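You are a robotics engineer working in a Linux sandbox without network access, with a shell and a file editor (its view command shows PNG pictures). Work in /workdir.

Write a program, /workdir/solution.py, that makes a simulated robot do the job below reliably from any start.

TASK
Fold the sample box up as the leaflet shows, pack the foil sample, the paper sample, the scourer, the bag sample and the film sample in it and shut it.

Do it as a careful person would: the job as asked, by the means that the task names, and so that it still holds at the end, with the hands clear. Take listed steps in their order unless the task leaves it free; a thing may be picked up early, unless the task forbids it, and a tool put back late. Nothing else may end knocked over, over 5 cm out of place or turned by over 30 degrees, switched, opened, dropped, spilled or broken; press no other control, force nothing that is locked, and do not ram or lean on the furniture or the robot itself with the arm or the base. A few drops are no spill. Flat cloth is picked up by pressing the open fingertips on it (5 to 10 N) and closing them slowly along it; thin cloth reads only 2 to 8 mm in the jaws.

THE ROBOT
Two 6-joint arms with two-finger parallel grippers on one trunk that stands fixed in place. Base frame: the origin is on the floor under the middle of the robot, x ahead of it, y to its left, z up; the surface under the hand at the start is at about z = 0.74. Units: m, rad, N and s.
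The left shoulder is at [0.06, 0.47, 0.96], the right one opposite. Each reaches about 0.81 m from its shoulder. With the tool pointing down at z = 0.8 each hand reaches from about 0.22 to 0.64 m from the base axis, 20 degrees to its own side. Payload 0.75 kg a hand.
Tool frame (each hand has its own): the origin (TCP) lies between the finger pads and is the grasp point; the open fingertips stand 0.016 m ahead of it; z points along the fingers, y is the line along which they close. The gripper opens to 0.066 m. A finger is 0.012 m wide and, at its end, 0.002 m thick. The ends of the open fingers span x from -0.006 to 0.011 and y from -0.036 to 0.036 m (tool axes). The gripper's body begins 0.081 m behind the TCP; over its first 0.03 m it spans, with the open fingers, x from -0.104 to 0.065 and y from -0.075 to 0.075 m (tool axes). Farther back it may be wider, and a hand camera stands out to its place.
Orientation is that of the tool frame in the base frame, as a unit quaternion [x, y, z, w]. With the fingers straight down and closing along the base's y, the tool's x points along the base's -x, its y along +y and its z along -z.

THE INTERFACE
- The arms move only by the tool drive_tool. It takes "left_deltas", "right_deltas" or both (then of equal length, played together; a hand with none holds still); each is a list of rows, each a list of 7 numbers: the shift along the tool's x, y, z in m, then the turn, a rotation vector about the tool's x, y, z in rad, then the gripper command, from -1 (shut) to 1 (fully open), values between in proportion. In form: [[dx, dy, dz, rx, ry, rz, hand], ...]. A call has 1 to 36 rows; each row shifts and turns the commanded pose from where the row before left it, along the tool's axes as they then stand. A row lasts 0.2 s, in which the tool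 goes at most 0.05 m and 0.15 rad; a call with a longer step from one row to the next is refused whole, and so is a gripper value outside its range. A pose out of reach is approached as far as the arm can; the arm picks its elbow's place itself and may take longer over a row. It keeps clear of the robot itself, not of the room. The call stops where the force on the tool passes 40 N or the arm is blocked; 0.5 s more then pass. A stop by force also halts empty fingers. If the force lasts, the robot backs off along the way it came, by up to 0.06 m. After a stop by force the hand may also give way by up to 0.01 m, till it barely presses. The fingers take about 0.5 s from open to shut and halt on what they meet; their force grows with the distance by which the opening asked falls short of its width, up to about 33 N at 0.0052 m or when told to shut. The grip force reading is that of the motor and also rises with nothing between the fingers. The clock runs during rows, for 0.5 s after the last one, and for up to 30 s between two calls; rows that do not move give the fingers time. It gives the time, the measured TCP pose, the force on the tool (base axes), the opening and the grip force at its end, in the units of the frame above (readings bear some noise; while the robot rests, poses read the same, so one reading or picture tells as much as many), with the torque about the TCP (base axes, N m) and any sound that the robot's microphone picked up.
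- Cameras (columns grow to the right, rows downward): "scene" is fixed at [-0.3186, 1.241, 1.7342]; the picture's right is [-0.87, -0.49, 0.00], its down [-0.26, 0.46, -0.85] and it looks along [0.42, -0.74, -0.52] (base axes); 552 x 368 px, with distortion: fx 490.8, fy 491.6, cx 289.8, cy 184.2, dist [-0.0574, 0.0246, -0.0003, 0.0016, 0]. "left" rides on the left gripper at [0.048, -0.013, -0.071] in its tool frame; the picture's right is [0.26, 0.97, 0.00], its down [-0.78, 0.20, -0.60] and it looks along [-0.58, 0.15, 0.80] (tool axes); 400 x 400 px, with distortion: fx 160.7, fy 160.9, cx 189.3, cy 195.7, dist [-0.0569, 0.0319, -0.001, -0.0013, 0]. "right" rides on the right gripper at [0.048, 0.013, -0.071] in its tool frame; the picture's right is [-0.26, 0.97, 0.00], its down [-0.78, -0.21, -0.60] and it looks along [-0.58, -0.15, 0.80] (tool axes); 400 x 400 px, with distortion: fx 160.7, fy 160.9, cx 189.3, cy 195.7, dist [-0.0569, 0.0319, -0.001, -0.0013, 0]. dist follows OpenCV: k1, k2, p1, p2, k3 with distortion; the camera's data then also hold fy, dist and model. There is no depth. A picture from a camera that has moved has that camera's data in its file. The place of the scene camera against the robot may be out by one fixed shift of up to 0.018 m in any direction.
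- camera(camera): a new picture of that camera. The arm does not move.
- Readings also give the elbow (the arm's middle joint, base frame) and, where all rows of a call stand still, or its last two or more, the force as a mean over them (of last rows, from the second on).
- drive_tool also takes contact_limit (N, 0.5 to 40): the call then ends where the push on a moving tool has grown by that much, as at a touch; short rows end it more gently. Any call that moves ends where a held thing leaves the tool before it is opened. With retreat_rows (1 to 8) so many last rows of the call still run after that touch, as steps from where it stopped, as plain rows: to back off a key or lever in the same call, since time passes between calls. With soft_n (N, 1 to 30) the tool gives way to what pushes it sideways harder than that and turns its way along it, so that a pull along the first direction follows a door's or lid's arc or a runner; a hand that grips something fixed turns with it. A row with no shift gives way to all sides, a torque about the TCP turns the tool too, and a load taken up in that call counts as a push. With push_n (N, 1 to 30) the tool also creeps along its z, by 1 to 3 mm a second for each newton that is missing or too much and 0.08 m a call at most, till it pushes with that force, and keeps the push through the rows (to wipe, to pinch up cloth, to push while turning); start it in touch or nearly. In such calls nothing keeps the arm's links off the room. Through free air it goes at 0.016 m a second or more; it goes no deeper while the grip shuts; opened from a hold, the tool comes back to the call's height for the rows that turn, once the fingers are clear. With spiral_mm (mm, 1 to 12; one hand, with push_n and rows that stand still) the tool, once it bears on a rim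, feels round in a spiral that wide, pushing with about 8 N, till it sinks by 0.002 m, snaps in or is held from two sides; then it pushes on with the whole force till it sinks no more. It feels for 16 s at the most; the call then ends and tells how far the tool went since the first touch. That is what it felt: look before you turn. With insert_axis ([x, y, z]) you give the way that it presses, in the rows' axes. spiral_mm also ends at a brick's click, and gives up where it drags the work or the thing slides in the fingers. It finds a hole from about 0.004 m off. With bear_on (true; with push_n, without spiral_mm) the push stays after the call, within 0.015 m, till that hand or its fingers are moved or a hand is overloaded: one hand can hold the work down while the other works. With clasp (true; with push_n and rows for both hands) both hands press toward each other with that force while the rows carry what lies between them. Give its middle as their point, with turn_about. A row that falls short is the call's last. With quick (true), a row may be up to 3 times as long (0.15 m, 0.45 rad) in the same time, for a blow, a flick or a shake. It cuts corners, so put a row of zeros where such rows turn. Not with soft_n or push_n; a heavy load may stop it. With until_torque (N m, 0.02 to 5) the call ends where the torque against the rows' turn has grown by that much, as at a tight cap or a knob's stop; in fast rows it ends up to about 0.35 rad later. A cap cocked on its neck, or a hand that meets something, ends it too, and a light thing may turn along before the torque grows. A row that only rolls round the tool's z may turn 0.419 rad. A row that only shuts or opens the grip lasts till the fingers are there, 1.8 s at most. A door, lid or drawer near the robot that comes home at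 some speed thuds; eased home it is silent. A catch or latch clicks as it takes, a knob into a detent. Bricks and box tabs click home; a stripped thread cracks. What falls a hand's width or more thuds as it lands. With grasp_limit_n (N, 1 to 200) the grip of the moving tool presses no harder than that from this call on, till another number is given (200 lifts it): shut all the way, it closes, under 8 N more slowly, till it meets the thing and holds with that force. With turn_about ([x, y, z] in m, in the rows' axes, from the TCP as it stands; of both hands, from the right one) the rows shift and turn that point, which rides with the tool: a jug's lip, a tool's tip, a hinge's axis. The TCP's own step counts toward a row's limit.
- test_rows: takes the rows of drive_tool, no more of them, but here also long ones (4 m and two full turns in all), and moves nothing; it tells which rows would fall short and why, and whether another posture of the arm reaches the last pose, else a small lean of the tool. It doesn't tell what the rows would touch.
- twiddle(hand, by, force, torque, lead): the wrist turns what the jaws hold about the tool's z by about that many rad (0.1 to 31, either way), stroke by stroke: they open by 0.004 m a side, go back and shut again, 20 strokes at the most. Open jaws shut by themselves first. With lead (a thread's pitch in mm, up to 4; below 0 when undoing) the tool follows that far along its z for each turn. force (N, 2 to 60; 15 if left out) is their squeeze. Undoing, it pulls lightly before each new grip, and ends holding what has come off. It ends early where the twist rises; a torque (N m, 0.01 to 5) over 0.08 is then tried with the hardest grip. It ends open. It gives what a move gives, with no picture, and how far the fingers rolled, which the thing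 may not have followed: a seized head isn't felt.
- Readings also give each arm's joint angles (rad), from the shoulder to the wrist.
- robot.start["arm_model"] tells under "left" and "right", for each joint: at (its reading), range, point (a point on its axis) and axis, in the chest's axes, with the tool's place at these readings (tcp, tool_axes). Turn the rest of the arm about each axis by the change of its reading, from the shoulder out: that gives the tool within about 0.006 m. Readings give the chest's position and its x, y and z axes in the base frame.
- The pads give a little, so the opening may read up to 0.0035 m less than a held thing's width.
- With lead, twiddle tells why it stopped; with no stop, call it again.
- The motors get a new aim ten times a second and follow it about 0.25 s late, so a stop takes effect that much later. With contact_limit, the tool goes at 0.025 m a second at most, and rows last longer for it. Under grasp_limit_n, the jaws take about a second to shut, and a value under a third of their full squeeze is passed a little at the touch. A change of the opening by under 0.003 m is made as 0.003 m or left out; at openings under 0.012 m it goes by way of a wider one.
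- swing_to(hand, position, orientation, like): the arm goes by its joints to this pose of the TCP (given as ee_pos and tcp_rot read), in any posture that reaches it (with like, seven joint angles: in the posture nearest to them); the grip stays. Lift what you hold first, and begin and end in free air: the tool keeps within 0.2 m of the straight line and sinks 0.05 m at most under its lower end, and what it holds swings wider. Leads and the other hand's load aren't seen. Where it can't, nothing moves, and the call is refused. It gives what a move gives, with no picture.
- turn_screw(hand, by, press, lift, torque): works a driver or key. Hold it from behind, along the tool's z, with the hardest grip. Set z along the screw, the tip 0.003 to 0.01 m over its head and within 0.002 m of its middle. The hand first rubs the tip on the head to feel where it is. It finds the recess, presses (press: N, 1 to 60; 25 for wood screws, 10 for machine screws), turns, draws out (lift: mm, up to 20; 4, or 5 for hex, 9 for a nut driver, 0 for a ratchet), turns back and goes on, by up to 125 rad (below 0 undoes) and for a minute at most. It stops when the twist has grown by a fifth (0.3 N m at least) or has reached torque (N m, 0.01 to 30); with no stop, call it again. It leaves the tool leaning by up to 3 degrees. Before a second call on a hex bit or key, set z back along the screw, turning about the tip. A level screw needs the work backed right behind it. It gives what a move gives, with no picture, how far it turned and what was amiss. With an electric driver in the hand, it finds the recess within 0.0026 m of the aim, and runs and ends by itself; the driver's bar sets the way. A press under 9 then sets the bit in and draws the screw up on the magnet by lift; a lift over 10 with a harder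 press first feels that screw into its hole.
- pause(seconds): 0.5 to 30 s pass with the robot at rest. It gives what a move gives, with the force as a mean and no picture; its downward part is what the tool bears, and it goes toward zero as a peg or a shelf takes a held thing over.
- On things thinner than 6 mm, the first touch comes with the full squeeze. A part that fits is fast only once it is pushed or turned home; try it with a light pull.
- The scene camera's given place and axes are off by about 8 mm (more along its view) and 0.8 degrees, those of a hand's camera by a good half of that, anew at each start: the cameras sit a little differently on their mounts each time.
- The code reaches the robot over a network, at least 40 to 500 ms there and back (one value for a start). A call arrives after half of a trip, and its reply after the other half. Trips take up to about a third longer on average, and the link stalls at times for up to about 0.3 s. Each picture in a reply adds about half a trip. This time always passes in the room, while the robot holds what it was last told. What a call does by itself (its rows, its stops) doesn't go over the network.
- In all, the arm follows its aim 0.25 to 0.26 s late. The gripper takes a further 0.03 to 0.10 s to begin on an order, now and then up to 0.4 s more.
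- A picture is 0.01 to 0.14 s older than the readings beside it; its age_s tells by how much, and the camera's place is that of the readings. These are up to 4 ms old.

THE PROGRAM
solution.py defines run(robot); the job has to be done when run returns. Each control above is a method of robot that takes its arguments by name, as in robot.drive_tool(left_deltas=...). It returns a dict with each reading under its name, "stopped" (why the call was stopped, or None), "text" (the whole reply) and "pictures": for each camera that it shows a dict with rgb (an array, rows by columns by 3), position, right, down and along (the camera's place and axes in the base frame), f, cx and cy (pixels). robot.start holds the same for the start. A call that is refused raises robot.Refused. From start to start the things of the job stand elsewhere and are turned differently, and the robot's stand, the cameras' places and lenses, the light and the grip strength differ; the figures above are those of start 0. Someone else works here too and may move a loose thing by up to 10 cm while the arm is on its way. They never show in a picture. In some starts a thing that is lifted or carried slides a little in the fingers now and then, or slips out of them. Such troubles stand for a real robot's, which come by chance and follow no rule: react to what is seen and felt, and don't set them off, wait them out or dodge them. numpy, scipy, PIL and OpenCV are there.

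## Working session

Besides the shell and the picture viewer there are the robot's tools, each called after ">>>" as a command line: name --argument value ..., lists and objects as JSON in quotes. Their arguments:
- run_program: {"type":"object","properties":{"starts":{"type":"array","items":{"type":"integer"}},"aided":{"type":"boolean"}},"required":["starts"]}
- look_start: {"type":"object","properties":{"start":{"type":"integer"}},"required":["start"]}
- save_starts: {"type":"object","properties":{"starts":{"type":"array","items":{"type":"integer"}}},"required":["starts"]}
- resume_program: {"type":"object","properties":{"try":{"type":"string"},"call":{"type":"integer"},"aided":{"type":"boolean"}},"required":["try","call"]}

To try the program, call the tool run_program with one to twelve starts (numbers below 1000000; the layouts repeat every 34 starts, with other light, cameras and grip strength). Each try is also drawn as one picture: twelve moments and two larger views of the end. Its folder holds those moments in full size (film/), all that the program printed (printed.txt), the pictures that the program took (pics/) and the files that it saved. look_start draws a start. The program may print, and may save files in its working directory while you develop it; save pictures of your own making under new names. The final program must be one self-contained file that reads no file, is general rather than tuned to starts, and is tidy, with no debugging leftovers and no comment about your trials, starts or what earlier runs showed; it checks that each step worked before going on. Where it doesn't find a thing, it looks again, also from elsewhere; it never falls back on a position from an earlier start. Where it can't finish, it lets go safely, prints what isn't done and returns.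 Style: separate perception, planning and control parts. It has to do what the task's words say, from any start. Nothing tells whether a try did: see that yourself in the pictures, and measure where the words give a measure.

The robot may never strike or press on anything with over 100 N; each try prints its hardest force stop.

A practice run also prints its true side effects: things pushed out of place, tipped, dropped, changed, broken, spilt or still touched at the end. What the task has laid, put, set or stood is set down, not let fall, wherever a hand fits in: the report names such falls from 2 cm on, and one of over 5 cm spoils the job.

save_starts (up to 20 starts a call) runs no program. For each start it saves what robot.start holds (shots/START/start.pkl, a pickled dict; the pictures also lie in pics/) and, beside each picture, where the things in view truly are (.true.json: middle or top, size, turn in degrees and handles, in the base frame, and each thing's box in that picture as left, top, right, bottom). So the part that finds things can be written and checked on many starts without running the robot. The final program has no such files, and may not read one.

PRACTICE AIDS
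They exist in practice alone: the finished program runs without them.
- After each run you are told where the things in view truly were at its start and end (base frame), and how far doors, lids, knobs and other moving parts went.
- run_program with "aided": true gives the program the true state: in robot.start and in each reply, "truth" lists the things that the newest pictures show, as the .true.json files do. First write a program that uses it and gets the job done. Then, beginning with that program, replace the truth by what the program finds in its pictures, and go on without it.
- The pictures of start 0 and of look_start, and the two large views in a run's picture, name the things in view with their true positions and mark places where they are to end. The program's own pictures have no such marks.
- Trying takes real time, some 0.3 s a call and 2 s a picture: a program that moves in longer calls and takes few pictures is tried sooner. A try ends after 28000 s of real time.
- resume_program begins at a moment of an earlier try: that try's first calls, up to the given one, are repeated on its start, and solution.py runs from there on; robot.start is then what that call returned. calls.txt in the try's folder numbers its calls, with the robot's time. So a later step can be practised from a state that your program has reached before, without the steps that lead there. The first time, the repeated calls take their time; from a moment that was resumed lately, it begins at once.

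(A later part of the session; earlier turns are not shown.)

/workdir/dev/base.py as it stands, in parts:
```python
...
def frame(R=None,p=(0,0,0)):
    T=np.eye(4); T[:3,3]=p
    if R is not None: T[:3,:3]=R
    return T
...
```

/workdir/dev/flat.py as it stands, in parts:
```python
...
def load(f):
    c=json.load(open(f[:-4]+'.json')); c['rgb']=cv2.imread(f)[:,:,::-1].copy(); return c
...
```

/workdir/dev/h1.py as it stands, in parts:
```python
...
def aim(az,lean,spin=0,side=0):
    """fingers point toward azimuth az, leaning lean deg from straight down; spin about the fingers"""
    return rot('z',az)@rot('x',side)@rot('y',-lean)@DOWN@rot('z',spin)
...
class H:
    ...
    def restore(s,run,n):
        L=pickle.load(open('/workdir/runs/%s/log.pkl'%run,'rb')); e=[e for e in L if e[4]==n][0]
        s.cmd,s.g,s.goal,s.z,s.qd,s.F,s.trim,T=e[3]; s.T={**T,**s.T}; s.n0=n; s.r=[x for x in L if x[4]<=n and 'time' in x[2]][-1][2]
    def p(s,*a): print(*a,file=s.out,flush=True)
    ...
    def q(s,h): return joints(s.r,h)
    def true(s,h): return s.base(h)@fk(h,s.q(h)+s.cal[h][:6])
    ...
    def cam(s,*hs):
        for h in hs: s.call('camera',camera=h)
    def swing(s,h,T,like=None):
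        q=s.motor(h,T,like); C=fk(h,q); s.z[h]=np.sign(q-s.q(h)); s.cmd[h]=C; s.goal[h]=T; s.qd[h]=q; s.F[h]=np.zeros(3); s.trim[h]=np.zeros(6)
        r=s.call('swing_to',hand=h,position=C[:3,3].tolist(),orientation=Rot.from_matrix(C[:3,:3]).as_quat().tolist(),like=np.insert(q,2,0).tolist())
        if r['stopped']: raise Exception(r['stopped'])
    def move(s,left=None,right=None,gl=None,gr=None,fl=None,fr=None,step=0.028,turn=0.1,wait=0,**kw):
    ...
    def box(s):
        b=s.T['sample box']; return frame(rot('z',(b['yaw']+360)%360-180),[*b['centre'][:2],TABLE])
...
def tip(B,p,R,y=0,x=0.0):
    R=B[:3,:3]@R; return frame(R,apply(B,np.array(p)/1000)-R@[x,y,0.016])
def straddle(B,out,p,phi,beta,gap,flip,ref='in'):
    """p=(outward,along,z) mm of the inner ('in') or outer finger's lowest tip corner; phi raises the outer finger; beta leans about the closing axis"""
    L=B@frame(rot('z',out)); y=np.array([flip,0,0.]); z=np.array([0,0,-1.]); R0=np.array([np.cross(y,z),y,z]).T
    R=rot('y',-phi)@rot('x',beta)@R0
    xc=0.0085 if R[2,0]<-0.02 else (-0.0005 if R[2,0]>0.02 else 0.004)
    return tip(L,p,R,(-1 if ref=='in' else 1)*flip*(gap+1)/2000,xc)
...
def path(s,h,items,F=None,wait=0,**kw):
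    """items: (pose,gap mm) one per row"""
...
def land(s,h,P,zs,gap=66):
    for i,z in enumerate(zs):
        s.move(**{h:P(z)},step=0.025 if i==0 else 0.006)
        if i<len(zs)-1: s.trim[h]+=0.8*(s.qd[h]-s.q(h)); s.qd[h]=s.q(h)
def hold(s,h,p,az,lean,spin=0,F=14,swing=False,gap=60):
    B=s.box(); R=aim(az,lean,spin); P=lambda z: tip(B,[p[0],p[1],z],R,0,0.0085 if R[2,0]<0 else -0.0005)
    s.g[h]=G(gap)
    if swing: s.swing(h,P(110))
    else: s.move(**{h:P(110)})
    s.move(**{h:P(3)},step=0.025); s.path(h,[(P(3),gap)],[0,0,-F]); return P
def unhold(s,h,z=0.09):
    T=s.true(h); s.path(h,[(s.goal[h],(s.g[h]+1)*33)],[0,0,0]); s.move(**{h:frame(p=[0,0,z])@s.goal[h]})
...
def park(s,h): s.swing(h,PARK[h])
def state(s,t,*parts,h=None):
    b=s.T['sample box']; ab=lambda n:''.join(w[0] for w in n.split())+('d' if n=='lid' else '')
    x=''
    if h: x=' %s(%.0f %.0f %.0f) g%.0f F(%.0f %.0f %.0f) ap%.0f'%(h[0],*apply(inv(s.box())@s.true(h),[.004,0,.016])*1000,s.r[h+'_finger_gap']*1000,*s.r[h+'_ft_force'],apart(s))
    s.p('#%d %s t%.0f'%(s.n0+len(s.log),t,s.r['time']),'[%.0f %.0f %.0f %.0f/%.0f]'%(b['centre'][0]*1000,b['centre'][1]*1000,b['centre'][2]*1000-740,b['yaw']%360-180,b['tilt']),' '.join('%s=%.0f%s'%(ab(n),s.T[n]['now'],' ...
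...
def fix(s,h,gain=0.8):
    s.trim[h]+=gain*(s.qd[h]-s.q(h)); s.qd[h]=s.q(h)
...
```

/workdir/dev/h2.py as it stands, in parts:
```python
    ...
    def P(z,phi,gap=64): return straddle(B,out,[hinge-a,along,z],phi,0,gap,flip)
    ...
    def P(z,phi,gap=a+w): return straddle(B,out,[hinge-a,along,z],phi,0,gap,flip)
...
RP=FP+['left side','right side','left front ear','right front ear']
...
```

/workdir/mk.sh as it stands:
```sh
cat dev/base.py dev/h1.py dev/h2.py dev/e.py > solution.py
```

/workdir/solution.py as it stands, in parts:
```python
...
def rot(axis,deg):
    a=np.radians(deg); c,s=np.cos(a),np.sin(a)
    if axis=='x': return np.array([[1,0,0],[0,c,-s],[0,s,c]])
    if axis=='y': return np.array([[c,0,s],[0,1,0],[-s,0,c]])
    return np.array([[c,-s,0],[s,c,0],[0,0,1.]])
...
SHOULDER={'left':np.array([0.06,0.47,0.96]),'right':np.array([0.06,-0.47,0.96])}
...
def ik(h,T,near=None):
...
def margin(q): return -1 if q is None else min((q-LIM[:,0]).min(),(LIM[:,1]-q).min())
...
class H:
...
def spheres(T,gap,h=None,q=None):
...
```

>>> resume_program --try "runs/060_start8" --call 170 --aided true

```text
start 8: the program ran to its end; ended at 318 s after 8 calls; force stops 0; side effects: trial box is still touched; trial box inner is still touched; picture: runs/061_start8/film.png
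truly, at the start (base frame, m): sample box middle [0.435, 0.021, 0.741], turned -179.0 degrees; foil sample middle [0.352, 0.297, 0.751], turned -5.0 degrees; sample box inside top [0.435, 0.019, 0.743], turned -179.0 degrees; paper sample middle [0.37, 0.386, 0.751], turned -163.0 degrees; scourer middle [0.618, -0.522, 0.751], turned 153.0 degrees; bag sample middle [0.338, -0.469, 0.753], turned 20.0 degrees; film sample middle [0.549, -0.414, 0.753], turned 32.0 degrees; sample box lid flap middle [0.439, -0.315, 0.741], turned to 0.0 degrees (shut 90.0, open 0.0); sample box lid middle [0.437, -0.208, 0.741], turned to 0.0 degrees (shut 90.0, open 0.0); sample box left lid wing middle [0.563, -0.21, 0.741], turned to 0.0 degrees (shut 90.0, open 0.0); sample box right lid wing middle [0.311, -0.213, 0.741], turned to 0.0 degrees (shut 90.0, open 0.0); sample box right side middle [0.298, 0.019, 0.741], turned to 0.0 degrees (shut 90.0, open 0.0); sample box right front ear middle [0.297, 0.134, 0.741], turned to -0.0 degrees (shut 90.0, open 0.0); sample box back wall middle [0.436, -0.096, 0.741], turned to -0.0 degrees (shut 90.0, open 0.0); sample box front wall middle [0.433, 0.137, 0.741], turned to -0.0 degrees (shut 90.0, open 0.0); sample box right back ear middle [0.3, -0.096, 0.741], turned to 0.0 degrees (shut 90.0, open 0.0)
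truly, at the end (base frame, m): sample box middle [0.416, 0.032, 0.741], turned 178.0 degrees; foil sample middle [0.352, 0.297, 0.751], turned -5.0 degrees; sample box inside top [0.416, 0.031, 0.743], turned 178.0 degrees; paper sample middle [0.37, 0.386, 0.751], turned -163.0 degrees; scourer middle [0.618, -0.522, 0.751], turned 153.0 degrees; film sample middle [0.549, -0.414, 0.753], turned 32.0 degrees; sample box inner wall middle [0.418, 0.11, 0.775], turned to 121.5 degrees (shut 90.0, open 0.0); sample box front wall middle [0.419, 0.121, 0.769], turned to 90.1 degrees (shut 90.0, open 0.0); sample box wall top middle [0.418, 0.119, 0.799], turned to 43.2 degrees (shut 90.0, open 0.0); sample box back wall middle [0.412, -0.084, 0.742], turned to 0.0 degrees (shut 90.0, open 0.0); sample box left front ear middle [0.499, 0.116, 0.77], turned to 89.7 degrees (shut 90.0, open 0.0); sample box right front ear middle [0.338, 0.121, 0.77], turned to 89.7 degrees (shut 90.0, open 0.0); sample box right back ear middle [0.332, -0.055, 0.77], turned to 82.5 degrees (shut 90.0, open 0.0); sample box left back ear middle [0.495, -0.063, 0.77], turned to 76.0 degrees (shut 90.0, open 0.0); sample box right side middle [0.306, 0.036, 0.769], turned to 87.6 degrees (shut 90.0, open 0.0); sample box left side middle [0.526, 0.029, 0.769], turned to 87.6 degrees (shut 90.0, open 0.0)
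truly, parts that move: sample box lid flap turns from 90 (shut) to 0 (open) degrees: 0 at the start, 0 to 0 on the way, 0 at the end; sample box lid turns from 90 (shut) to 0 (open) degrees: 0 at the start, 0 to 0 on the way, -0 at the end; sample box left lid wing turns from 90 (shut) to 0 (open) degrees: 0 at the start, 0 to 0 on the way, 0 at the end; sample box right lid wing turns from 90 (shut) to 0 (open) degrees: 0 at the start, 0 to 0.1 on the way, 0.1 at the end; sample box right side turns from 90 (shut) to 0 (open) degrees: 0 at the start, 0 to 159.5 on the way, 87.6 at the end; sample box right front ear turns from 90 (shut) to 0 (open) degrees: -0 at the start, -72.7 to 158.7 on the way, 89.7 at the end; sample box back wall turns from 90 (shut) to 0 (open) degrees: -0 at the start, -0 to 1.8 on the way, 0 at the end; sample box front wall turns from 90 (shut) to 0 (open) degrees: -0 at the start, -0.1 to 90.7 on the way, 90.1 at the end
```

```bash
cd /workdir; cut -c1-170 runs/061_start8/out.txt
```

```text
#172 A1 f1 t308 [416 32 1 -2/0] fw=91 wt=3 iw=101 ls=82 rs=83 lfe=92 rfe=92 l(4 67 40) g51 F(4 3 10) ap72
#173 A2 f14 t310 [416 32 1 -2/0] fw=90 wt=12 iw=117 ls=83 rs=84 lfe=90 rfe=90 l(4 71 30) g38 F(-14 15 14) ap73
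#174 A3 f25 t312 [416 32 1 -2/0] fw=90 wt=24 iw=117 ls=85 rs=85 lfe=90 rfe=90 l(4 74 29) g29 F(-8 12 19) ap45
#175 A4 f22 t314 [416 32 1 -2/0] fw=90 wt=40 iw=123 ls=87 rs=87 lfe=90 rfe=90 l(4 80 27) g18 F(-7 10 17) ap22
['time: 314.2']
#176 A5 f28 t316 [416 32 1 -2/0] fw=90 wt=57 iw=122 ls=88 rs=88 lfe=90 rfe=90 l(4 84 25) g9 F(9 -4 19) ap24
#177 open f1 t318 [416 32 1 -2/0] fw=90 wt=44 iw=122 ls=88 rs=88 lfe=90 rfe=90 l(-3 80 15) g24 F(-15 14 4) ap21
```

```bash
cd /workdir; cat > dev/e.py <<'EOF'
def exp(s):
    s.restore('061_start8',176); s.cam('scene'); B=s.box(); h='right'
    r=lambda t: state(s,t+' f%.0f/%.0f'%(s.r['left_grasp_force'],s.r['left_finger_gap']*1000),*RP,h=h)
    s.goal['left']=s.true('left'); s.qd['left']=s.q('left'); s.trim['left']*=0
    s.path('left',[(s.goal['left'],0)],[0,0,-2],wait=2,grasp_limit_n=10); r('light')
    unhold(s,'right',0.11); r('up')
    R=aim(45,38,180); P=lambda z: tip(B,[-65,85.5,z],R,0,0.0085 if R[2,0]<0 else -0.0005); s.g[h]=-1; s.trim[h]*=0
    s.move(right=P(110)); land(s,h,P,(80,68,62)); r('on')
    for F in (8,14,20,26):
        s.path(h,[(P(60),0)],[0,0,-F],wait=2); r('F%d'%F)
    s.cam('scene')
    s.path('left',[(s.goal['left'],30)],wait=2); r('open')
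    unhold(s,'right',0.05); r('up'); s.path('left',[(frame(p=[0,0,.03])@s.goal['left'],50),(frame(p=[0,0,.06])@s.goal['left'],50),(frame(p=[0,0,.09])@s.goal['left'],50)],[0,0,0]); r('free'); s.cam('scene')
EOF
sh mk.sh; python3 dev/dry.py 061_start8 176;  awk '{print $2,$NF}' tmp/dry/out.txt | tr '\n' ';'
```

```text
light ap30;up ap44;Traceback (most recent call last):
  File "/workdir/dev/dry.py", line 34, in <module>
    m=Mock(); run(m); print('dry ok',round(m.t))
              ~~~^^^
  File "<string>", line 159, in run
  File "<string>", line 493, in exp
  File "<string>", line 125, in move
  File "<string>", line 99, in motor
Exception: unreachable right [0.369 0.066 0.864] [ 1.038  0.678  1.315  3.09  -0.535  0.052]
```

```bash
cd /workdir; sed -i "s/s.move(right=P(110)); land/s.swing(h,P(125)); land/; s/R=aim(45,38,180)/R=aim(45,36,0)/" dev/e.py; sh mk.sh; python3 dev/dry.py 061_start8 176;  awk '{print $2,$NF}' tmp/dry/out.txt | tr '\n' ';'
```

```text
dry ok 17
light ap30;up ap44;on ap-3;F8 ap5;F14 ap6;F20 ap-6;F26 ap-14;open ap-14;up ap-16;free ap1;
```

```bash
cd /workdir; cat > tmp/t.py <<'EOF'
exec(open('/workdir/solution.py').read())
L=pickle.load(open('/workdir/runs/061_start8/log.pkl','rb')); e=[e for e in L if e[4]==176][0]; r=e[2]
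class R_: start=r
import os; os.chdir('/workdir/tmp/dry'); s=H(R_); s.T=e[3][7]; B=s.box()
P,ra=spheres(s.true('left'),9,'left',s.q('left'))
for x in (-65,-80):
  for az in (30,45,60,80):
    o=[]
    for lean in (30,40):
      for spin in (0,90,180):
        T=tip(B,[x,85.5,62],aim(az,lean,spin),0,.004); q=ik('right',T); Q,t=spheres(T,0,'right',q)
        w=np.linalg.norm(T[:3,3]-HAND*T[:3,2]-SHOULDER['right'])
        o.append('%d/%d: %3.0f %.2f %.2f'%(lean,spin,(np.linalg.norm(P[:,None]-Q,axis=2)-ra[:,None]-t).min()*1000,w,margin(q)))
    print(x,az,' | '.join(o))
EOF
python3 tmp/t.py
```

```text
-65 30 30/0: -21 0.58 0.20 | 30/90: -11 0.57 0.23 | 30/180:  -9 0.57 0.22 | 40/0:  -2 0.55 0.28 | 40/90:  -2 0.55 0.28 | 40/180:   1 0.55 0.28
-65 45 30/0: -18 0.56 0.28 | 30/90: -15 0.56 0.29 | 30/180: -13 0.56 0.30 | 40/0:  -6 0.53 0.35 | 40/90:  -5 0.53 0.36 | 40/180:  -3 0.53 0.36
-65 60 30/0: -21 0.56 0.31 | 30/90: -20 0.55 0.32 | 30/180: -18 0.55 0.09 | 40/0: -11 0.52 0.39 | 40/90: -10 0.52 0.39 | 40/180:  -8 0.52 0.23
-65 80 30/0: -27 0.56 0.29 | 30/90: -27 0.56 0.30 | 30/180: -24 0.55 0.31 | 40/0: -18 0.53 0.37 | 40/90: -16 0.53 0.37 | 40/180: -14 0.52 0.38
-80 30 30/0:  -8 0.57 0.23 | 30/90:   3 0.57 0.25 | 30/180:   6 0.57 0.25 | 40/0:  12 0.55 0.29 | 40/90:  11 0.55 0.23 | 40/180:  15 0.55 0.30
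-80 45 30/0:  -8 0.56 0.30 | 30/90:  -2 0.55 0.32 | 30/180:   0 0.55 0.32 | 40/0:   7 0.53 0.37 | 40/90:   8 0.52 0.38 | 40/180:  10 0.52 0.38
-80 60 30/0:  -8 0.55 0.33 | 30/90:  -8 0.55 0.34 | 30/180:  -5 0.54 0.13 | 40/0:   1 0.52 0.40 | 40/90:   1 0.51 0.41 | 40/180:   4 0.51 0.31
-80 80 30/0: -16 0.55 0.32 | 30/90: -16 0.55 0.33 | 30/180: -14 0.55 0.33 | 40/0:  -9 0.52 0.39 | 40/90:  -8 0.52 0.39 | 40/180:  -6 0.52 0.40
```

```bash
cd /workdir; sed -i "s/R=aim(45,36,0)/R=aim(38,40,0)/; s/\[-65,85.5,z\]/[-88,85.5,z]/" dev/e.py; sh mk.sh; python3 dev/dry.py 061_start8 176
```

```text
dry ok 17
```

>>> resume_program --try "runs/061_start8" --call 176 --aided true

```text
start 8: the program ran to its end; ended at 322 s after 8 calls; force stops 0; side effects: trial box front is still touched; trial box inner is still touched; picture: runs/062_start8/film.png
truly, at the start (base frame, m): sample box middle [0.435, 0.021, 0.741], turned -179.0 degrees; foil sample middle [0.352, 0.297, 0.751], turned -5.0 degrees; sample box inside top [0.435, 0.019, 0.743], turned -179.0 degrees; paper sample middle [0.37, 0.386, 0.751], turned -163.0 degrees; scourer middle [0.618, -0.522, 0.751], turned 153.0 degrees; bag sample middle [0.338, -0.469, 0.753], turned 20.0 degrees; film sample middle [0.549, -0.414, 0.753], turned 32.0 degrees; sample box lid flap middle [0.439, -0.315, 0.741], turned to 0.0 degrees (shut 90.0, open 0.0); sample box lid middle [0.437, -0.208, 0.741], turned to 0.0 degrees (shut 90.0, open 0.0); sample box left lid wing middle [0.563, -0.21, 0.741], turned to 0.0 degrees (shut 90.0, open 0.0); sample box right lid wing middle [0.311, -0.213, 0.741], turned to 0.0 degrees (shut 90.0, open 0.0); sample box right side middle [0.298, 0.019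, 0.741], turned to 0.0 degrees (shut 90.0, open 0.0); sample box right front ear middle [0.297, 0.134, 0.741], turned to -0.0 degrees (shut 90.0, open 0.0); sample box back wall middle [0.436, -0.096, 0.741], turned to -0.0 degrees (shut 90.0, open 0.0); sample box front wall middle [0.433, 0.137, 0.741], turned to -0.0 degrees (shut 90.0, open 0.0); sample box right back ear middle [0.3, -0.096, 0.741], turned to 0.0 degrees (shut 90.0, open 0.0)
truly, at the end (base frame, m): sample box middle [0.417, 0.032, 0.742], turned 178.0 degrees; foil sample middle [0.352, 0.297, 0.751], turned -5.0 degrees; sample box inside top [0.416, 0.031, 0.743], turned 178.0 degrees; paper sample middle [0.37, 0.386, 0.751], turned -163.0 degrees; scourer middle [0.618, -0.522, 0.751], turned 153.0 degrees; bag sample middle [0.338, -0.469, 0.753], turned 20.0 degrees; film sample middle [0.549, -0.414, 0.753], turned 32.0 degrees; sample box inner wall middle [0.419, 0.115, 0.773], turned to 120.5 degrees (shut 90.0, open 0.0); sample box front wall middle [0.419, 0.121, 0.77], turned to 90.5 degrees (shut 90.0, open 0.0); sample box wall top middle [0.419, 0.118, 0.799], turned to 58.9 degrees (shut 90.0, open 0.0); sample box left front ear middle [0.5, 0.115, 0.77], turned to 90.0 degrees (shut 90.0, open 0.0); sample box right front ear middle [0.339, 0.12, 0.77], turned to 90.0 degrees (shut 90.0, open 0.0); sample box right back ear middle [0.333, -0.055, 0.77], turned to 82.5 degrees (shut 90.0, open 0.0); sample box left back ear middle [0.495, -0.063, 0.77], turned to 76.0 degrees (shut 90.0, open 0.0); sample box left side middle [0.527, 0.029, 0.769], turned to 87.8 degrees (shut 90.0, open 0.0); sample box back wall middle [0.413, -0.084, 0.741], turned to 0.1 degrees (shut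 90.0, open 0.0)
truly, parts that move: sample box lid flap turns from 90 (shut) to 0 (open) degrees: 0 at the start, 0 to 0 on the way, 0 at the end; sample box lid turns from 90 (shut) to 0 (open) degrees: 0 at the start, 0 to 0 on the way, 0 at the end; sample box left lid wing turns from 90 (shut) to 0 (open) degrees: 0 at the start, 0 to 0.2 on the way, 0.2 at the end; sample box right lid wing turns from 90 (shut) to 0 (open) degrees: 0 at the start, 0 to 0.1 on the way, 0.1 at the end; sample box right side turns from 90 (shut) to 0 (open) degrees: 0 at the start, 0 to 87.8 on the way, 87.8 at the end; sample box right front ear turns from 90 (shut) to 0 (open) degrees: -0 at the start, -0 to 90 on the way, 90 at the end; sample box back wall turns from 90 (shut) to 0 (open) degrees: -0 at the start, -0 to 0.1 on the way, 0.1 at the end; sample box front wall turns from 90 (shut) to 0 (open) degrees: -0 at the start, -0 to 90.7 on the way, 90.5 at the end
```

```bash
cd /workdir; cut -c1-190 runs/062_start8/out.txt
```

```text
#178 light f11/9 t318 [416 32 1 -2/0] fw=90 wt=59 iw=121 ls=88 rs=88 lfe=90? rfe=90? r(1 -51 6) g4 F(1 -1 20) ap25
#180 up f11/9 t321 [416 32 2 -2/0] fw=90 wt=59 iw=120 ls=88 rs=88 lfe=90? rfe=90? r(-2 -50 114) g4 F(-1 -3 -7) ap44
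EXC it found no way there; nothing moved
```

```bash
cd /workdir; cat > dev/e.py <<'EOF'
def exp(s):
    s.restore('062_start8',180); s.cam('scene'); B=s.box(); h='right'
    r=lambda t: state(s,t+' f%.0f/%.0f'%(s.r['left_grasp_force'],s.r['left_finger_gap']*1000),*RP,h=h)
    R=aim(38,40,0); P=lambda z: tip(B,[-88,85.5,z],R,0,0.0085 if R[2,0]<0 else -0.0005); s.g[h]=-1; s.trim[h]*=0
    s.swing(h,frame(p=[-0.03,-0.07,0.03])@P(100)); land(s,h,P,(90,72,63)); r('on')
    for F in (8,14,20,26):
        s.path(h,[(P(60),0)],[0,0,-F],wait=2); r('F%d'%F)
    s.cam('scene')
    s.path('left',[(s.goal['left'],30)],wait=2); r('open')
    s.path(h,[(P(60),0)],[0,0,0]); s.move(right=frame(p=[-0.03,-0.07,0.03])@P(100)); r('up'); s.path('left',[(frame(p=[0,0,.03])@s.goal['left'],50),(frame(p=[0,0,.06])@s.goal['left'],50),(frame(p=[0,0,.09])@s.goal['left'],50)],[0,0,0]); r('free'); s.cam('scene')
EOF
sh mk.sh; python3 dev/dry.py 062_start8 180
```

```text
dry ok 15
```

>>> resume_program --try "runs/062_start8" --call 180 --aided true

```text
start 8: the program ran to its end; ended at 339 s after 15 calls; force stops 0; side effects: trial box front is still touched; trial box inner is still touched; picture: runs/063_start8/film.png
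truly, at the start (base frame, m): sample box middle [0.435, 0.021, 0.741], turned -179.0 degrees; foil sample middle [0.352, 0.297, 0.751], turned -5.0 degrees; sample box inside top [0.435, 0.019, 0.743], turned -179.0 degrees; paper sample middle [0.37, 0.386, 0.751], turned -163.0 degrees; scourer middle [0.618, -0.522, 0.751], turned 153.0 degrees; bag sample middle [0.338, -0.469, 0.753], turned 20.0 degrees; film sample middle [0.549, -0.414, 0.753], turned 32.0 degrees; sample box lid flap middle [0.439, -0.315, 0.741], turned to 0.0 degrees (shut 90.0, open 0.0); sample box lid middle [0.437, -0.208, 0.741], turned to 0.0 degrees (shut 90.0, open 0.0); sample box left lid wing middle [0.563, -0.21, 0.741], turned to 0.0 degrees (shut 90.0, open 0.0); sample box right lid wing middle [0.311, -0.213, 0.741], turned to 0.0 degrees (shut 90.0, open 0.0); sample box right side middle [0.298, 0.019, 0.741], turned to 0.0 degrees (shut 90.0, open 0.0); sample box right front ear middle [0.297, 0.134, 0.741], turned to -0.0 degrees (shut 90.0, open 0.0); sample box back wall middle [0.436, -0.096, 0.741], turned to -0.0 degrees (shut 90.0, open 0.0); sample box front wall middle [0.433, 0.137, 0.741], turned to -0.0 degrees (shut 90.0, open 0.0); sample box right back ear middle [0.3, -0.096, 0.741], turned to 0.0 degrees (shut 90.0, open 0.0)
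truly, at the end (base frame, m): sample box middle [0.423, 0.044, 0.826], turned 166.0 degrees; foil sample middle [0.352, 0.297, 0.751], turned -5.0 degrees; paper sample middle [0.37, 0.386, 0.751], turned -163.0 degrees; scourer middle [0.618, -0.522, 0.751], turned 153.0 degrees; bag sample middle [0.338, -0.469, 0.753], turned 20.0 degrees; film sample middle [0.549, -0.414, 0.753], turned 32.0 degrees; sample box inner wall middle [0.415, 0.118, 0.86], turned to 99.0 degrees (shut 90.0, open 0.0); sample box wall top middle [0.412, 0.142, 0.872], turned to 36.2 degrees (shut 90.0, open 0.0); sample box front wall middle [0.429, 0.137, 0.847], turned to 85.4 degrees (shut 90.0, open 0.0); sample box right front ear middle [0.365, 0.147, 0.8], turned to 89.2 degrees (shut 90.0, open 0.0); sample box right side middle [0.322, 0.069, 0.782], turned to 88.2 degrees (shut 90.0, open 0.0); sample box left side middle [0.493, 0.027, 0.914], turned to 88.2 degrees (shut 90.0, open 0.0); sample box right back ear middle [0.322, -0.024, 0.801], turned to 82.2 degrees (shut 90.0, open 0.0); sample box left back ear middle [0.448, -0.057, 0.899], turned to 76.0 degrees (shut 90.0, open 0.0); sample box back wall middle [0.395, -0.069, 0.828], turned to 1.3 degrees (shut 90.0, open 0.0); sample box right lid wing middle [0.267, -0.157, 0.757], turned to 2.1 degrees (shut 90.0, open 0.0)
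truly, parts that move: sample box lid flap turns from 90 (shut) to 0 (open) degrees: 0 at the start, 0 to 0 on the way, 0 at the end; sample box lid turns from 90 (shut) to 0 (open) degrees: 0 at the start, 0 to 0.3 on the way, 0.3 at the end; sample box left lid wing turns from 90 (shut) to 0 (open) degrees: 0 at the start, 0 to 0.2 on the way, 0.2 at the end; sample box right lid wing turns from 90 (shut) to 0 (open) degrees: 0 at the start, 0 to 2.1 on the way, 2.1 at the end; sample box right side turns from 90 (shut) to 0 (open) degrees: 0 at the start, 0 to 88.2 on the way, 88.2 at the end; sample box right front ear turns from 90 (shut) to 0 (open) degrees: -0 at the start, -0 to 89.2 on the way, 89.2 at the end; sample box back wall turns from 90 (shut) to 0 (open) degrees: -0 at the start, -0 to 1.3 on the way, 1.3 at the end; sample box front wall turns from 90 (shut) to 0 (open) degrees: -0 at the start, -0 to 90.5 on the way, 85.4 at the end
```

```bash
cd /workdir; cut -c1-190 runs/063_start8/out.txt
```

```text
STOP None ['right hand out of reach, approached as far as the arm can: row 5 (row 5: the arm would meet the other arm; short by 0.016 m and 0.0 rad)']
STOP None ['right hand out of reach, approached as far as the arm can: row 1 (row 1: the arm would meet the other arm; short by 0.008 m and 0.017 rad)']
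STOP None ['right hand out of reach, approached as far as the arm can: row 1 (row 1: the arm would meet the other arm; short by 0.01 m and 0.017 rad)']
#185 on f10/9 t327 [417 32 2 -2/0] fw=90 wt=59 iw=120 ls=88 rs=88 lfe=90? rfe=90? r(-92 73 97) g0 F(-8 -20 3) ap15
STOP None ['right hand out of reach, approached as far as the arm can: row 1 (row 1: the arm would meet the other arm; short by 0.041 m and 0.0 rad)']
#186 F8 f10/9 t328 [417 32 2 -2/0] fw=90 wt=59 iw=120 ls=88 rs=88 lfe=90? rfe=90? r(-92 73 98) g0 F(-7 -19 2) ap15
STOP None ['right hand out of reach, approached as far as the arm can: row 1 (row 1: the arm would meet the other arm; short by 0.025 m and 0.017 rad)']
#187 F14 f10/9 t329 [417 32 2 -2/0] fw=90 wt=59 iw=120 ls=88 rs=88 lfe=90? rfe=90? r(-92 73 98) g0 F(-6 -17 2) ap15
#188 F20 f10/9 t331 [417 32 2 -2/0] fw=90 wt=59 iw=120 ls=88 rs=88 lfe=90? rfe=90? r(-85 75 42) g0 F(-8 -23 10) ap20
#189 F26 f10/9 t332 [417 32 2 -2/0] fw=90 wt=59 iw=120 ls=88 rs=88 lfe=90? rfe=90? r(-85 76 43) g0 F(-4 -18 14) ap20
#191 open f0/30 t334 [417 33 2 -2/0] fw=90 wt=49 iw=118 ls=88 rs=88 lfe=90? rfe=90? r(-84 74 42) g0 F(-4 -13 15) ap20
STOP None ['right hand out of reach, approached as far as the arm can: row 2 (row 2: the arm would meet the other arm; short by 0.005 m and 0.017 rad)']
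STOP None ['right hand out of reach, approached as far as the arm can: row 1 (row 1: the arm would meet the other arm; short by 0.033 m and 0.052 rad)']
#193 up f1/30 t337 [416 41 1 -3/0] fw=89 wt=41 iw=111 ls=88 rs=87 lfe=90? rfe=90? r(-81 75 53) g0 F(-1 -6 -1) ap12
#194 free f2/50 t339 [423 44 86 -13/37] fw=85 wt=36 iw=99 ls=88 rs=88 lfe=90? rfe=90? r(-100 56 54) g0 F(-1 -3 -1) ap-11
```

```bash
cd /workdir; cat > dev/e.py <<'EOF'
def exp(s):
    s.restore('062_start8',180); s.cam('scene'); B=s.box(); h='left'
    r=lambda t: state(s,t+' f%.0f'%(s.r['left_grasp_force']),*RP,h=h)
    park(s,'right')
    s.path(h,[(s.goal[h],60)],[0,0,0],wait=3); r('open'); s.move(left=frame(p=[0,0,.075])@s.goal[h]); r('free'); s.cam('scene')
    R=aim(-90,0,0); P=lambda z: tip(B,[0,85.5,z],R,0,0.004); s.g[h]=-1; s.trim[h]*=0
    s.swing(h,P(95)); land(s,h,P,(75,67,63)); r('on')
    for F in (10,18,24,29,33):
        s.path(h,[(P(60),0)],[0,0,-F],wait=2); r('F%d'%F)
        if s.r[h+'_ft_force'][2]>32: break
    s.path(h,[(P(60),0)],[0,0,0]); s.move(left=P(100)); r('up'); s.cam('scene','left')
EOF
sh mk.sh; python3 dev/dry.py 062_start8 180
```

```text
dry ok 17
```

>>> resume_program --try "runs/062_start8" --call 180 --aided true

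```text
start 8: the program ran to its end; ended at 344 s after 18 calls; force stops 0; side effects: none; picture: runs/064_start8/film.png
truly, at the start (base frame, m): sample box middle [0.435, 0.021, 0.741], turned -179.0 degrees; foil sample middle [0.352, 0.297, 0.751], turned -5.0 degrees; sample box inside top [0.435, 0.019, 0.743], turned -179.0 degrees; paper sample middle [0.37, 0.386, 0.751], turned -163.0 degrees; scourer middle [0.618, -0.522, 0.751], turned 153.0 degrees; bag sample middle [0.338, -0.469, 0.753], turned 20.0 degrees; film sample middle [0.549, -0.414, 0.753], turned 32.0 degrees; sample box lid flap middle [0.439, -0.315, 0.741], turned to 0.0 degrees (shut 90.0, open 0.0); sample box lid middle [0.437, -0.208, 0.741], turned to 0.0 degrees (shut 90.0, open 0.0); sample box left lid wing middle [0.563, -0.21, 0.741], turned to 0.0 degrees (shut 90.0, open 0.0); sample box right lid wing middle [0.311, -0.213, 0.741], turned to 0.0 degrees (shut 90.0, open 0.0); sample box right side middle [0.298, 0.019, 0.741], turned to 0.0 degrees (shut 90.0, open 0.0); sample box right front ear middle [0.297, 0.134, 0.741], turned to -0.0 degrees (shut 90.0, open 0.0); sample box back wall middle [0.436, -0.096, 0.741], turned to -0.0 degrees (shut 90.0, open 0.0); sample box front wall middle [0.433, 0.137, 0.741], turned to -0.0 degrees (shut 90.0, open 0.0); sample box right back ear middle [0.3, -0.096, 0.741], turned to 0.0 degrees (shut 90.0, open 0.0)
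truly, at the end (base frame, m): sample box middle [0.416, 0.026, 0.742], turned 178.0 degrees; foil sample middle [0.352, 0.297, 0.751], turned -5.0 degrees; sample box inside top [0.416, 0.024, 0.743], turned 178.0 degrees; paper sample middle [0.37, 0.386, 0.751], turned -163.0 degrees; scourer middle [0.618, -0.522, 0.751], turned 153.0 degrees; bag sample middle [0.338, -0.469, 0.753], turned 20.0 degrees; film sample middle [0.549, -0.414, 0.753], turned 32.0 degrees; sample box inner wall middle [0.419, 0.127, 0.798], turned to 81.9 degrees (shut 90.0, open 0.0); sample box wall top middle [0.42, 0.152, 0.786], turned to 32.0 degrees (shut 90.0, open 0.0); sample box front wall middle [0.419, 0.133, 0.762], turned to 48.2 degrees (shut 90.0, open 0.0); sample box left front ear middle [0.499, 0.111, 0.77], turned to 85.4 degrees (shut 90.0, open 0.0); sample box right front ear middle [0.337, 0.117, 0.771], turned to 84.2 degrees (shut 90.0, open 0.0); sample box left side middle [0.526, 0.022, 0.769], turned to 88.1 degrees (shut 90.0, open 0.0); sample box right side middle [0.305, 0.03, 0.769], turned to 86.7 degrees (shut 90.0, open 0.0); sample box right back ear middle [0.331, -0.061, 0.771], turned to 82.4 degrees (shut 90.0, open 0.0); sample box left back ear middle [0.494, -0.07, 0.77], turned to 76.0 degrees (shut 90.0, open 0.0)
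truly, parts that move: sample box lid flap turns from 90 (shut) to 0 (open) degrees: 0 at the start, 0 to 0 on the way, 0 at the end; sample box lid turns from 90 (shut) to 0 (open) degrees: 0 at the start, -0.7 to 0.1 on the way, 0.1 at the end; sample box left lid wing turns from 90 (shut) to 0 (open) degrees: 0 at the start, 0 to 0.2 on the way, 0.2 at the end; sample box right lid wing turns from 90 (shut) to 0 (open) degrees: 0 at the start, 0 to 0.1 on the way, 0.1 at the end; sample box right side turns from 90 (shut) to 0 (open) degrees: 0 at the start, 0 to 88.3 on the way, 86.7 at the end; sample box right front ear turns from 90 (shut) to 0 (open) degrees: -0 at the start, -0 to 84.2 on the way, 84.2 at the end; sample box back wall turns from 90 (shut) to 0 (open) degrees: -0 at the start, -1.8 to 0.1 on the way, -0.1 at the end; sample box front wall turns from 90 (shut) to 0 (open) degrees: -0 at the start, -0 to 90.5 on the way, 48.2 at the end
```

```bash
cd /workdir; cut -c1-230 runs/064_start8/out.txt
```

```text
#183 open f0 t325 [416 27 2 -2/0] fw=58 wt=31 iw=82 ls=88 rs=87 lfe=90? rfe=90? l(5 89 25) g60 F(-12 13 2) ap335
#184 free f0 t327 [416 26 2 -2/0] fw=52 wt=31 iw=82 ls=88 rs=87 lfe=90? rfe=90? l(3 90 98) g60 F(-0 2 -8) ap319
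#189 on f0 t334 [416 26 2 -2/0] fw=52? wt=31 iw=82 ls=88 rs=87 lfe=90? rfe=90? l(-0 90 68) g0 F(1 -2 5) ap282
#190 F10 f0 t335 [416 26 2 -2/0] fw=52? wt=32 iw=85 ls=88 rs=87 lfe=90? rfe=90? l(-1 92 61) g0 F(3 -4 6) ap286
#191 F18 f0 t336 [416 26 2 -2/0] fw=52? wt=32 iw=86 ls=88 rs=87 lfe=90? rfe=90? l(-1 91 60) g0 F(5 -6 13) ap286
#192 F24 f0 t338 [416 26 3 -2/1] fw=52? wt=32 iw=86 ls=88 rs=87 lfe=90? rfe=90? l(-1 93 58) g0 F(3 -3 18) ap288
#193 F29 f0 t339 [416 26 3 -2/1] fw=52? wt=32 iw=87 ls=88 rs=88 lfe=90? rfe=90? l(-2 94 58) g0 F(3 -4 24) ap289
#194 F33 f0 t340 [416 26 4 -2/2] fw=52? wt=32 iw=87 ls=88 rs=88 lfe=90? rfe=90? l(-2 94 58) g0 F(10 -10 28) ap289
#196 up f0 t343 [416 26 2 -2/0] fw=52? wt=32 iw=82 ls=88 rs=87 lfe=90? rfe=90? l(1 91 104) g0 F(-1 1 -9) ap273
```

```bash
cd /workdir; cat >> dev/h2.py <<'EOF'
def stand(s,h='left',X=0):
    B=s.box(); r=lambda t: state(s,t,*RP,h=h)
    Q=lambda y,z,phi=-40,g=66: (straddle(B,90,[y,X,z],phi,0,g,1,'out'),g)
    f=np.radians(s.T['front wall']['now']); s.trim[h]*=0; s.g[h]=1
    def W(a,pre=4):
        a=np.radians(a); E=np.array([89+62*np.cos(a)+2*np.sin(a),1.5+62*np.sin(a)-2*np.cos(a)])-17*np.array([np.sin(np.radians(40)),np.cos(np.radians(40))])
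        F=np.array([89+45*np.cos(a)+2*np.sin(a),1.5+45*np.sin(a)-2*np.cos(a)]); p=E if a<np.radians(50) else F
        return p[0]-pre,max(p[1],2)
    f=np.degrees(f); y0,z0=W(f,-14)
    s.swing(h,Q(y0+12,100,-20)[0]); s.move(left=[Q(y0+5,z0+14)[0],Q(y0,z0)[0]]); fix(s,h)
    s.move(left=[Q(*W(a))[0] for a in (f,35,48,60,72) if a>=f],step=0.008)
    fix(s,h,.8); s.move(left=[Q(*W(80,0))[0],Q(*W(85,0))[0]],step=0.006)
    fix(s,h,.6); s.move(left=[Q(92.5,45)[0]],step=0.006); r('88')
def tuck(s,h='left',X=0,R=46):
    B=s.box(); r=lambda t: state(s,t+' f%.0f'%s.r[h+'_grasp_force'],*RP,h=h)
    def Q(d,zb,cy=89,cz=63.5,less=0,dphi=0):
        d=np.radians(d); A=np.array([cy-R*np.cos(d)-1.5*np.sin(d),cz-R*np.sin(d)+1.5*np.cos(d)]); v=np.array([90.5,zb])-A
        g=np.hypot(*v); phi=np.degrees(np.arctan2(v[1],v[0]))+dphi
        return straddle(B,90,[91.5,X,zb],min(phi,3),0,g,1,'out'),max(g-less,0)
    s.path(h,[Q(-24,45),Q(-15,45),Q(-8,41),Q(0,36),Q(10,30),Q(20,23),Q(28,17,88,63)],[0,0,-4],grasp_limit_n=60); r('A1')
    fix(s,h,.6); s.path(h,[Q(35,13,87.5,63),Q(42,13,87,62.5,2),Q(50,13,86.5,62,3),Q(57,13,86,61.5,4),Q(65,13,85,60.5,5),Q(72,13,84,59.5,6),Q(80,13,83,58,8),Q(90,13,82.3,57,10)],wait=4); r('A4')
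EOF
cat > dev/e.py <<'EOF'
def exp(s):
    s.restore('064_start8',184); s.cam('scene'); h='right'
    s.move(left=frame(p=[0,0.06,0.03])@s.goal['left'])
    hold(s,'right',(40,-55),85,28,spin=180,swing=True,F=18,gap=4)
    stand(s,X=52); tuck(s,X=52); B=s.box()
    r=lambda t: state(s,t+' f%.0f/%.0f'%(s.r['left_grasp_force'],s.r['left_finger_gap']*1000),*RP,h=h)
    unhold(s,'right',0.11); r('up')
    R=aim(55,34,0); P=lambda z: tip(B,[-72,85.5,z],R,0,0.0085 if R[2,0]<0 else -0.0005); s.g[h]=-1; s.trim[h]*=0
    s.swing(h,frame(p=[-0.02,-0.05,0.02])@P(100)); land(s,h,P,(85,70,63)); r('on'); s.cam('right')
    s.goal['left']=s.true('left'); s.qd['left']=s.q('left'); s.trim['left']*=0
    s.path(h,[(P(60),0)],[0,0,-15],wait=1); r('F15')
    s.path('left',[(s.goal['left'],0)],[0,0,-10],wait=2,grasp_limit_n=8); r('light')
    for F in (20,25,30):
        s.path(h,[(P(59),0)],[0,0,-F],wait=2); r('F%d'%F)
    s.cam('scene')
EOF
sh mk.sh; python3 dev/dry.py 064_start8 184; awk '{print $2,$NF}' tmp/dry/out.txt | tr '\n' ';'
```

```text
dry ok 31
88 ap99;A1 ap107;A4 ap64;up ap87;on ap-51;F15 ap-35;light ap-36;F20 ap-30;F25 ap-29;F30 ap-30;
```

```bash
cd /workdir; sed -i "s/R=aim(55,34,0)/R=aim(55,34,180)/" dev/e.py; sh mk.sh; python3 dev/dry.py 064_start8 184; awk '{print $2,$NF}' tmp/dry/out.txt | tr '\n' ';'
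```

```text
dry ok 31
88 ap99;A1 ap107;A4 ap64;up ap87;on ap-30;F15 ap-22;light ap-22;F20 ap-23;F25 ap-29;F30 ap-24;
```

```bash
cd /workdir; cat > tmp/t.py <<'EOF'
exec(open('/workdir/solution.py').read())
B=frame(rot('z',-2),[.416,.026,.74])
TL=straddle(B,90,[91.5,52,20],3,0,9,1,'out'); P,ra=spheres(TL,9,'left',ik('left',TL)); print(TL[:3,0])
for x in (-72,):
  for az in (40,55,70):
    o=[]
    for lean in (30,38):
      for spin in (0,90,180):
        T=tip(B,[x,85.5,62],aim(az,lean,spin),0,.004); q=ik('right',T); Q,t=spheres(T,0,'right',q)
        w=np.linalg.norm(T[:3,3]-HAND*T[:3,2]-SHOULDER['right'])
        o.append('%d/%d: %3.0f %.2f %.2f'%(lean,spin,(np.linalg.norm(P[:,None]-Q,axis=2)-ra[:,None]-t).min()*1000,w,margin(q)))
    print(x,az,' | '.join(o))
EOF
python3 tmp/t.py; cat tmp/dry/out.txt | cut -c1-160
```

```text
[-0.999  0.035  0.   ]
-72 40 30/0: -45 0.56 0.29 | 30/90: -31 0.55 0.31 | 30/180: -34 0.55 0.31 | 38/0: -40 0.54 0.35 | 38/90: -33 0.53 0.36 | 38/180: -34 0.53 0.36
-72 55 30/0: -41 0.55 0.33 | 30/90: -27 0.54 0.35 | 30/180: -29 0.54 0.26 | 38/0: -42 0.52 0.39 | 38/90: -25 0.52 0.40 | 38/180: -26 0.52 0.41
-72 70 30/0: -41 0.55 0.34 | 30/90: -28 0.54 0.35 | 30/180: -24 0.54 0.05 | 38/0: -43 0.52 0.40 | 38/90: -21 0.52 0.41 | 38/180: -19 0.52 0.13
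#194 88 t13 [416 26 2 -2/0] fw=52 wt=31 iw=82 ls=88 rs=87 lfe=90 rfe=90 l(-49 64 78) g66 F(-0 2 -8) ap99
#195 A1 f0 t15 [416 26 2 -2/0] fw=52 wt=31 iw=82 ls=88 rs=87 lfe=90 rfe=90 l(-57 76 22) g60 F(-0 2 -8) ap107
#196 A4 f0 t18 [416 26 2 -2/0] fw=52 wt=31 iw=82 ls=88 rs=87 lfe=90 rfe=90 l(-52 86 12) g0 F(-0 2 -8) ap64
#198 up f0/0 t20 [416 26 2 -2/0] fw=52 wt=31 iw=82 ls=88 rs=87 lfe=90 rfe=90 r(45 -45 148) g4 F(11 6 0) ap87
#202 on f0/0 t26 [416 26 2 -2/0] fw=52 wt=31 iw=82 ls=88 rs=87 lfe=90 rfe=90 r(-71 92 69) g0 F(11 6 0) ap-30
#204 F15 f0/0 t27 [416 26 2 -2/0] fw=52 wt=31 iw=82 ls=88 rs=87 lfe=90 rfe=90 r(-77 77 39) g0 F(11 6 0) ap-22
#205 light f0/60 t28 [416 26 2 -2/0] fw=52 wt=31 iw=82 ls=88 rs=87 lfe=90 rfe=90 r(-77 77 39) g0 F(11 6 0) ap-22
#206 F20 f0/60 t29 [416 26 2 -2/0] fw=52 wt=31 iw=82 ls=88 rs=87 lfe=90 rfe=90 r(-79 71 24) g0 F(11 6 0) ap-23
#207 F25 f0/60 t30 [416 26 2 -2/0] fw=52 wt=31 iw=82 ls=88 rs=87 lfe=90 rfe=90 r(-82 65 11) g0 F(11 6 0) ap-29
#208 F30 f0/60 t31 [416 26 2 -2/0] fw=52 wt=31 iw=82 ls=88 rs=87 lfe=90 rfe=90 r(-84 58 -3) g0 F(11 6 0) ap-24
```

```bash
cd /workdir; sed -i "s/X=52/X=-52/g" dev/e.py; sh mk.sh; python3 dev/dry.py 064_start8 184; awk '{print $2,$NF}' tmp/dry/out.txt | tr '\n' ';'
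```

```text
dry ok 31
88 ap71;A1 ap80;A4 ap37;up ap54;on ap40;F15 ap43;light ap43;F20 ap39;F25 ap37;F30 ap39;
```

>>> resume_program --try "runs/064_start8" --call 184 --aided true

```text
start 8: the program ran to its end; ended at 366 s after 25 calls; force stops 0; side effects: trial box front is still touched; trial box inner is still touched; trial box right side is still touched; picture: runs/065_start8/film.png
truly, at the start (base frame, m): sample box middle [0.435, 0.021, 0.741], turned -179.0 degrees; foil sample middle [0.352, 0.297, 0.751], turned -5.0 degrees; sample box inside top [0.435, 0.019, 0.743], turned -179.0 degrees; paper sample middle [0.37, 0.386, 0.751], turned -163.0 degrees; scourer middle [0.618, -0.522, 0.751], turned 153.0 degrees; bag sample middle [0.338, -0.469, 0.753], turned 20.0 degrees; film sample middle [0.549, -0.414, 0.753], turned 32.0 degrees; sample box lid flap middle [0.439, -0.315, 0.741], turned to 0.0 degrees (shut 90.0, open 0.0); sample box lid middle [0.437, -0.208, 0.741], turned to 0.0 degrees (shut 90.0, open 0.0); sample box left lid wing middle [0.563, -0.21, 0.741], turned to 0.0 degrees (shut 90.0, open 0.0); sample box right lid wing middle [0.311, -0.213, 0.741], turned to 0.0 degrees (shut 90.0, open 0.0); sample box right side middle [0.298, 0.019, 0.741], turned to 0.0 degrees (shut 90.0, open 0.0); sample box right front ear middle [0.297, 0.134, 0.741], turned to -0.0 degrees (shut 90.0, open 0.0); sample box back wall middle [0.436, -0.096, 0.741], turned to -0.0 degrees (shut 90.0, open 0.0); sample box front wall middle [0.433, 0.137, 0.741], turned to -0.0 degrees (shut 90.0, open 0.0); sample box right back ear middle [0.3, -0.096, 0.741], turned to 0.0 degrees (shut 90.0, open 0.0)
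truly, at the end (base frame, m): sample box middle [0.414, 0.027, 0.742], turned 174.0 degrees; foil sample middle [0.352, 0.297, 0.751], turned -5.0 degrees; sample box inside top [0.414, 0.025, 0.743], turned 174.0 degrees; paper sample middle [0.37, 0.386, 0.751], turned -163.0 degrees; scourer middle [0.618, -0.522, 0.751], turned 153.0 degrees; bag sample middle [0.338, -0.469, 0.753], turned 20.0 degrees; film sample middle [0.549, -0.414, 0.753], turned 32.0 degrees; sample box front wall middle [0.424, 0.116, 0.769], turned to 88.8 degrees (shut 90.0, open 0.0); sample box inner wall middle [0.423, 0.101, 0.777], turned to 113.8 degrees (shut 90.0, open 0.0); sample box wall top middle [0.424, 0.114, 0.799], turned to 43.8 degrees (shut 90.0, open 0.0); sample box right side middle [0.305, 0.039, 0.769], turned to 88.8 degrees (shut 90.0, open 0.0); sample box left side middle [0.523, 0.014, 0.769], turned to 89.4 degrees (shut 90.0, open 0.0); sample box right back ear middle [0.324, -0.053, 0.77], turned to 82.2 degrees (shut 90.0, open 0.0); sample box left back ear middle [0.484, -0.077, 0.769], turned to 71.9 degrees (shut 90.0, open 0.0); sample box back wall middle [0.401, -0.089, 0.742], turned to 0.0 degrees (shut 90.0, open 0.0); sample box right lid wing middle [0.263, -0.189, 0.742], turned to 0.2 degrees (shut 90.0, open 0.0)
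truly, parts that move: sample box lid flap turns from 90 (shut) to 0 (open) degrees: 0 at the start, 0 to 0 on the way, 0 at the end; sample box lid turns from 90 (shut) to 0 (open) degrees: 0 at the start, -1.4 to 0 on the way, -0 at the end; sample box left lid wing turns from 90 (shut) to 0 (open) degrees: 0 at the start, 0 to 0.3 on the way, 0.3 at the end; sample box right lid wing turns from 90 (shut) to 0 (open) degrees: 0 at the start, 0 to 0.2 on the way, 0.2 at the end; sample box right side turns from 90 (shut) to 0 (open) degrees: 0 at the start, 0 to 89.4 on the way, 88.8 at the end; sample box right front ear turns from 90 (shut) to 0 (open) degrees: -0 at the start, -0 to -0 on the way, -0 at the end; sample box back wall turns from 90 (shut) to 0 (open) degrees: -0 at the start, -2.7 to 2.8 on the way, 0 at the end; sample box front wall turns from 90 (shut) to 0 (open) degrees: -0 at the start, -0 to 90.5 on the way, 88.8 at the end
```

```bash
cd /workdir; cut -c1-230 runs/065_start8/out.txt
```

```text
#194 88 t342 [420 26 3 -2/1] fw=52? wt=31 iw=82 ls=92 rs=85 lfe=90? rfe=90? l(52 66 65) g66 F(-10 8 4) ap67
#195 A1 f1 t345 [421 25 1 -2/0] fw=52? wt=32 iw=90 ls=91 rs=88 lfe=90? rfe=90? l(50 70 31) g50 F(-1 2 8) ap75
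STOP stopped in row 2 (left hand): the held thing left the tool; the commanded pose is now the measured one []
#196 A4 f2 t346 [422 25 1 -2/0] fw=52? wt=36 iw=97 ls=91 rs=89 lfe=90? rfe=90? l(52 71 26) g42 F(6 -5 1) ap81
STOP stopped in row 1 (left hand): the held thing left the tool; the commanded pose is now the measured one []
#198 up f0/42 t350 [422 25 2 -2/0] fw=52? wt=36 iw=98 ls=90 rs=89 lfe=90? rfe=90? r(35 -45 129) g4 F(-1 -2 -8) ap96
#202 on f1/41 t358 [422 25 1 -2/0] fw=52? wt=35 iw=99 ls=89 rs=89 lfe=90? rfe=90? r(-67 89 67) g0 F(3 6 6) ap54
#204 F15 f1/41 t360 [422 25 2 -2/0] fw=52? wt=36 iw=98 ls=89 rs=89 lfe=90? rfe=90? r(-67 86 61) g0 F(3 7 12) ap56
#205 light f5/39 t361 [422 25 3 -2/1] fw=52? wt=34 iw=103 ls=89 rs=89 lfe=90? rfe=90? r(-67 86 60) g0 F(3 6 12) ap57
#206 F20 f1/31 t364 [421 24 13 -3/7] fw=52? wt=39 iw=109 ls=89 rs=89 lfe=90? rfe=90? r(-68 82 52) g0 F(4 4 17) ap56
STOP stopped in row 1 (left hand): the held thing left the tool; the commanded pose is now the measured one []
#207 F25 f6/25 t364 [414 28 2 -7/0] fw=52? wt=44 iw=114 ls=89 rs=89 lfe=90? rfe=90? r(-69 65 30) g0 F(1 1 1) ap49
#208 F30 f5/25 t366 [414 27 2 -6/0] fw=52? wt=44 iw=114 ls=89 rs=89 lfe=90? rfe=90? r(-68 65 28) g0 F(12 22 1) ap49
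```

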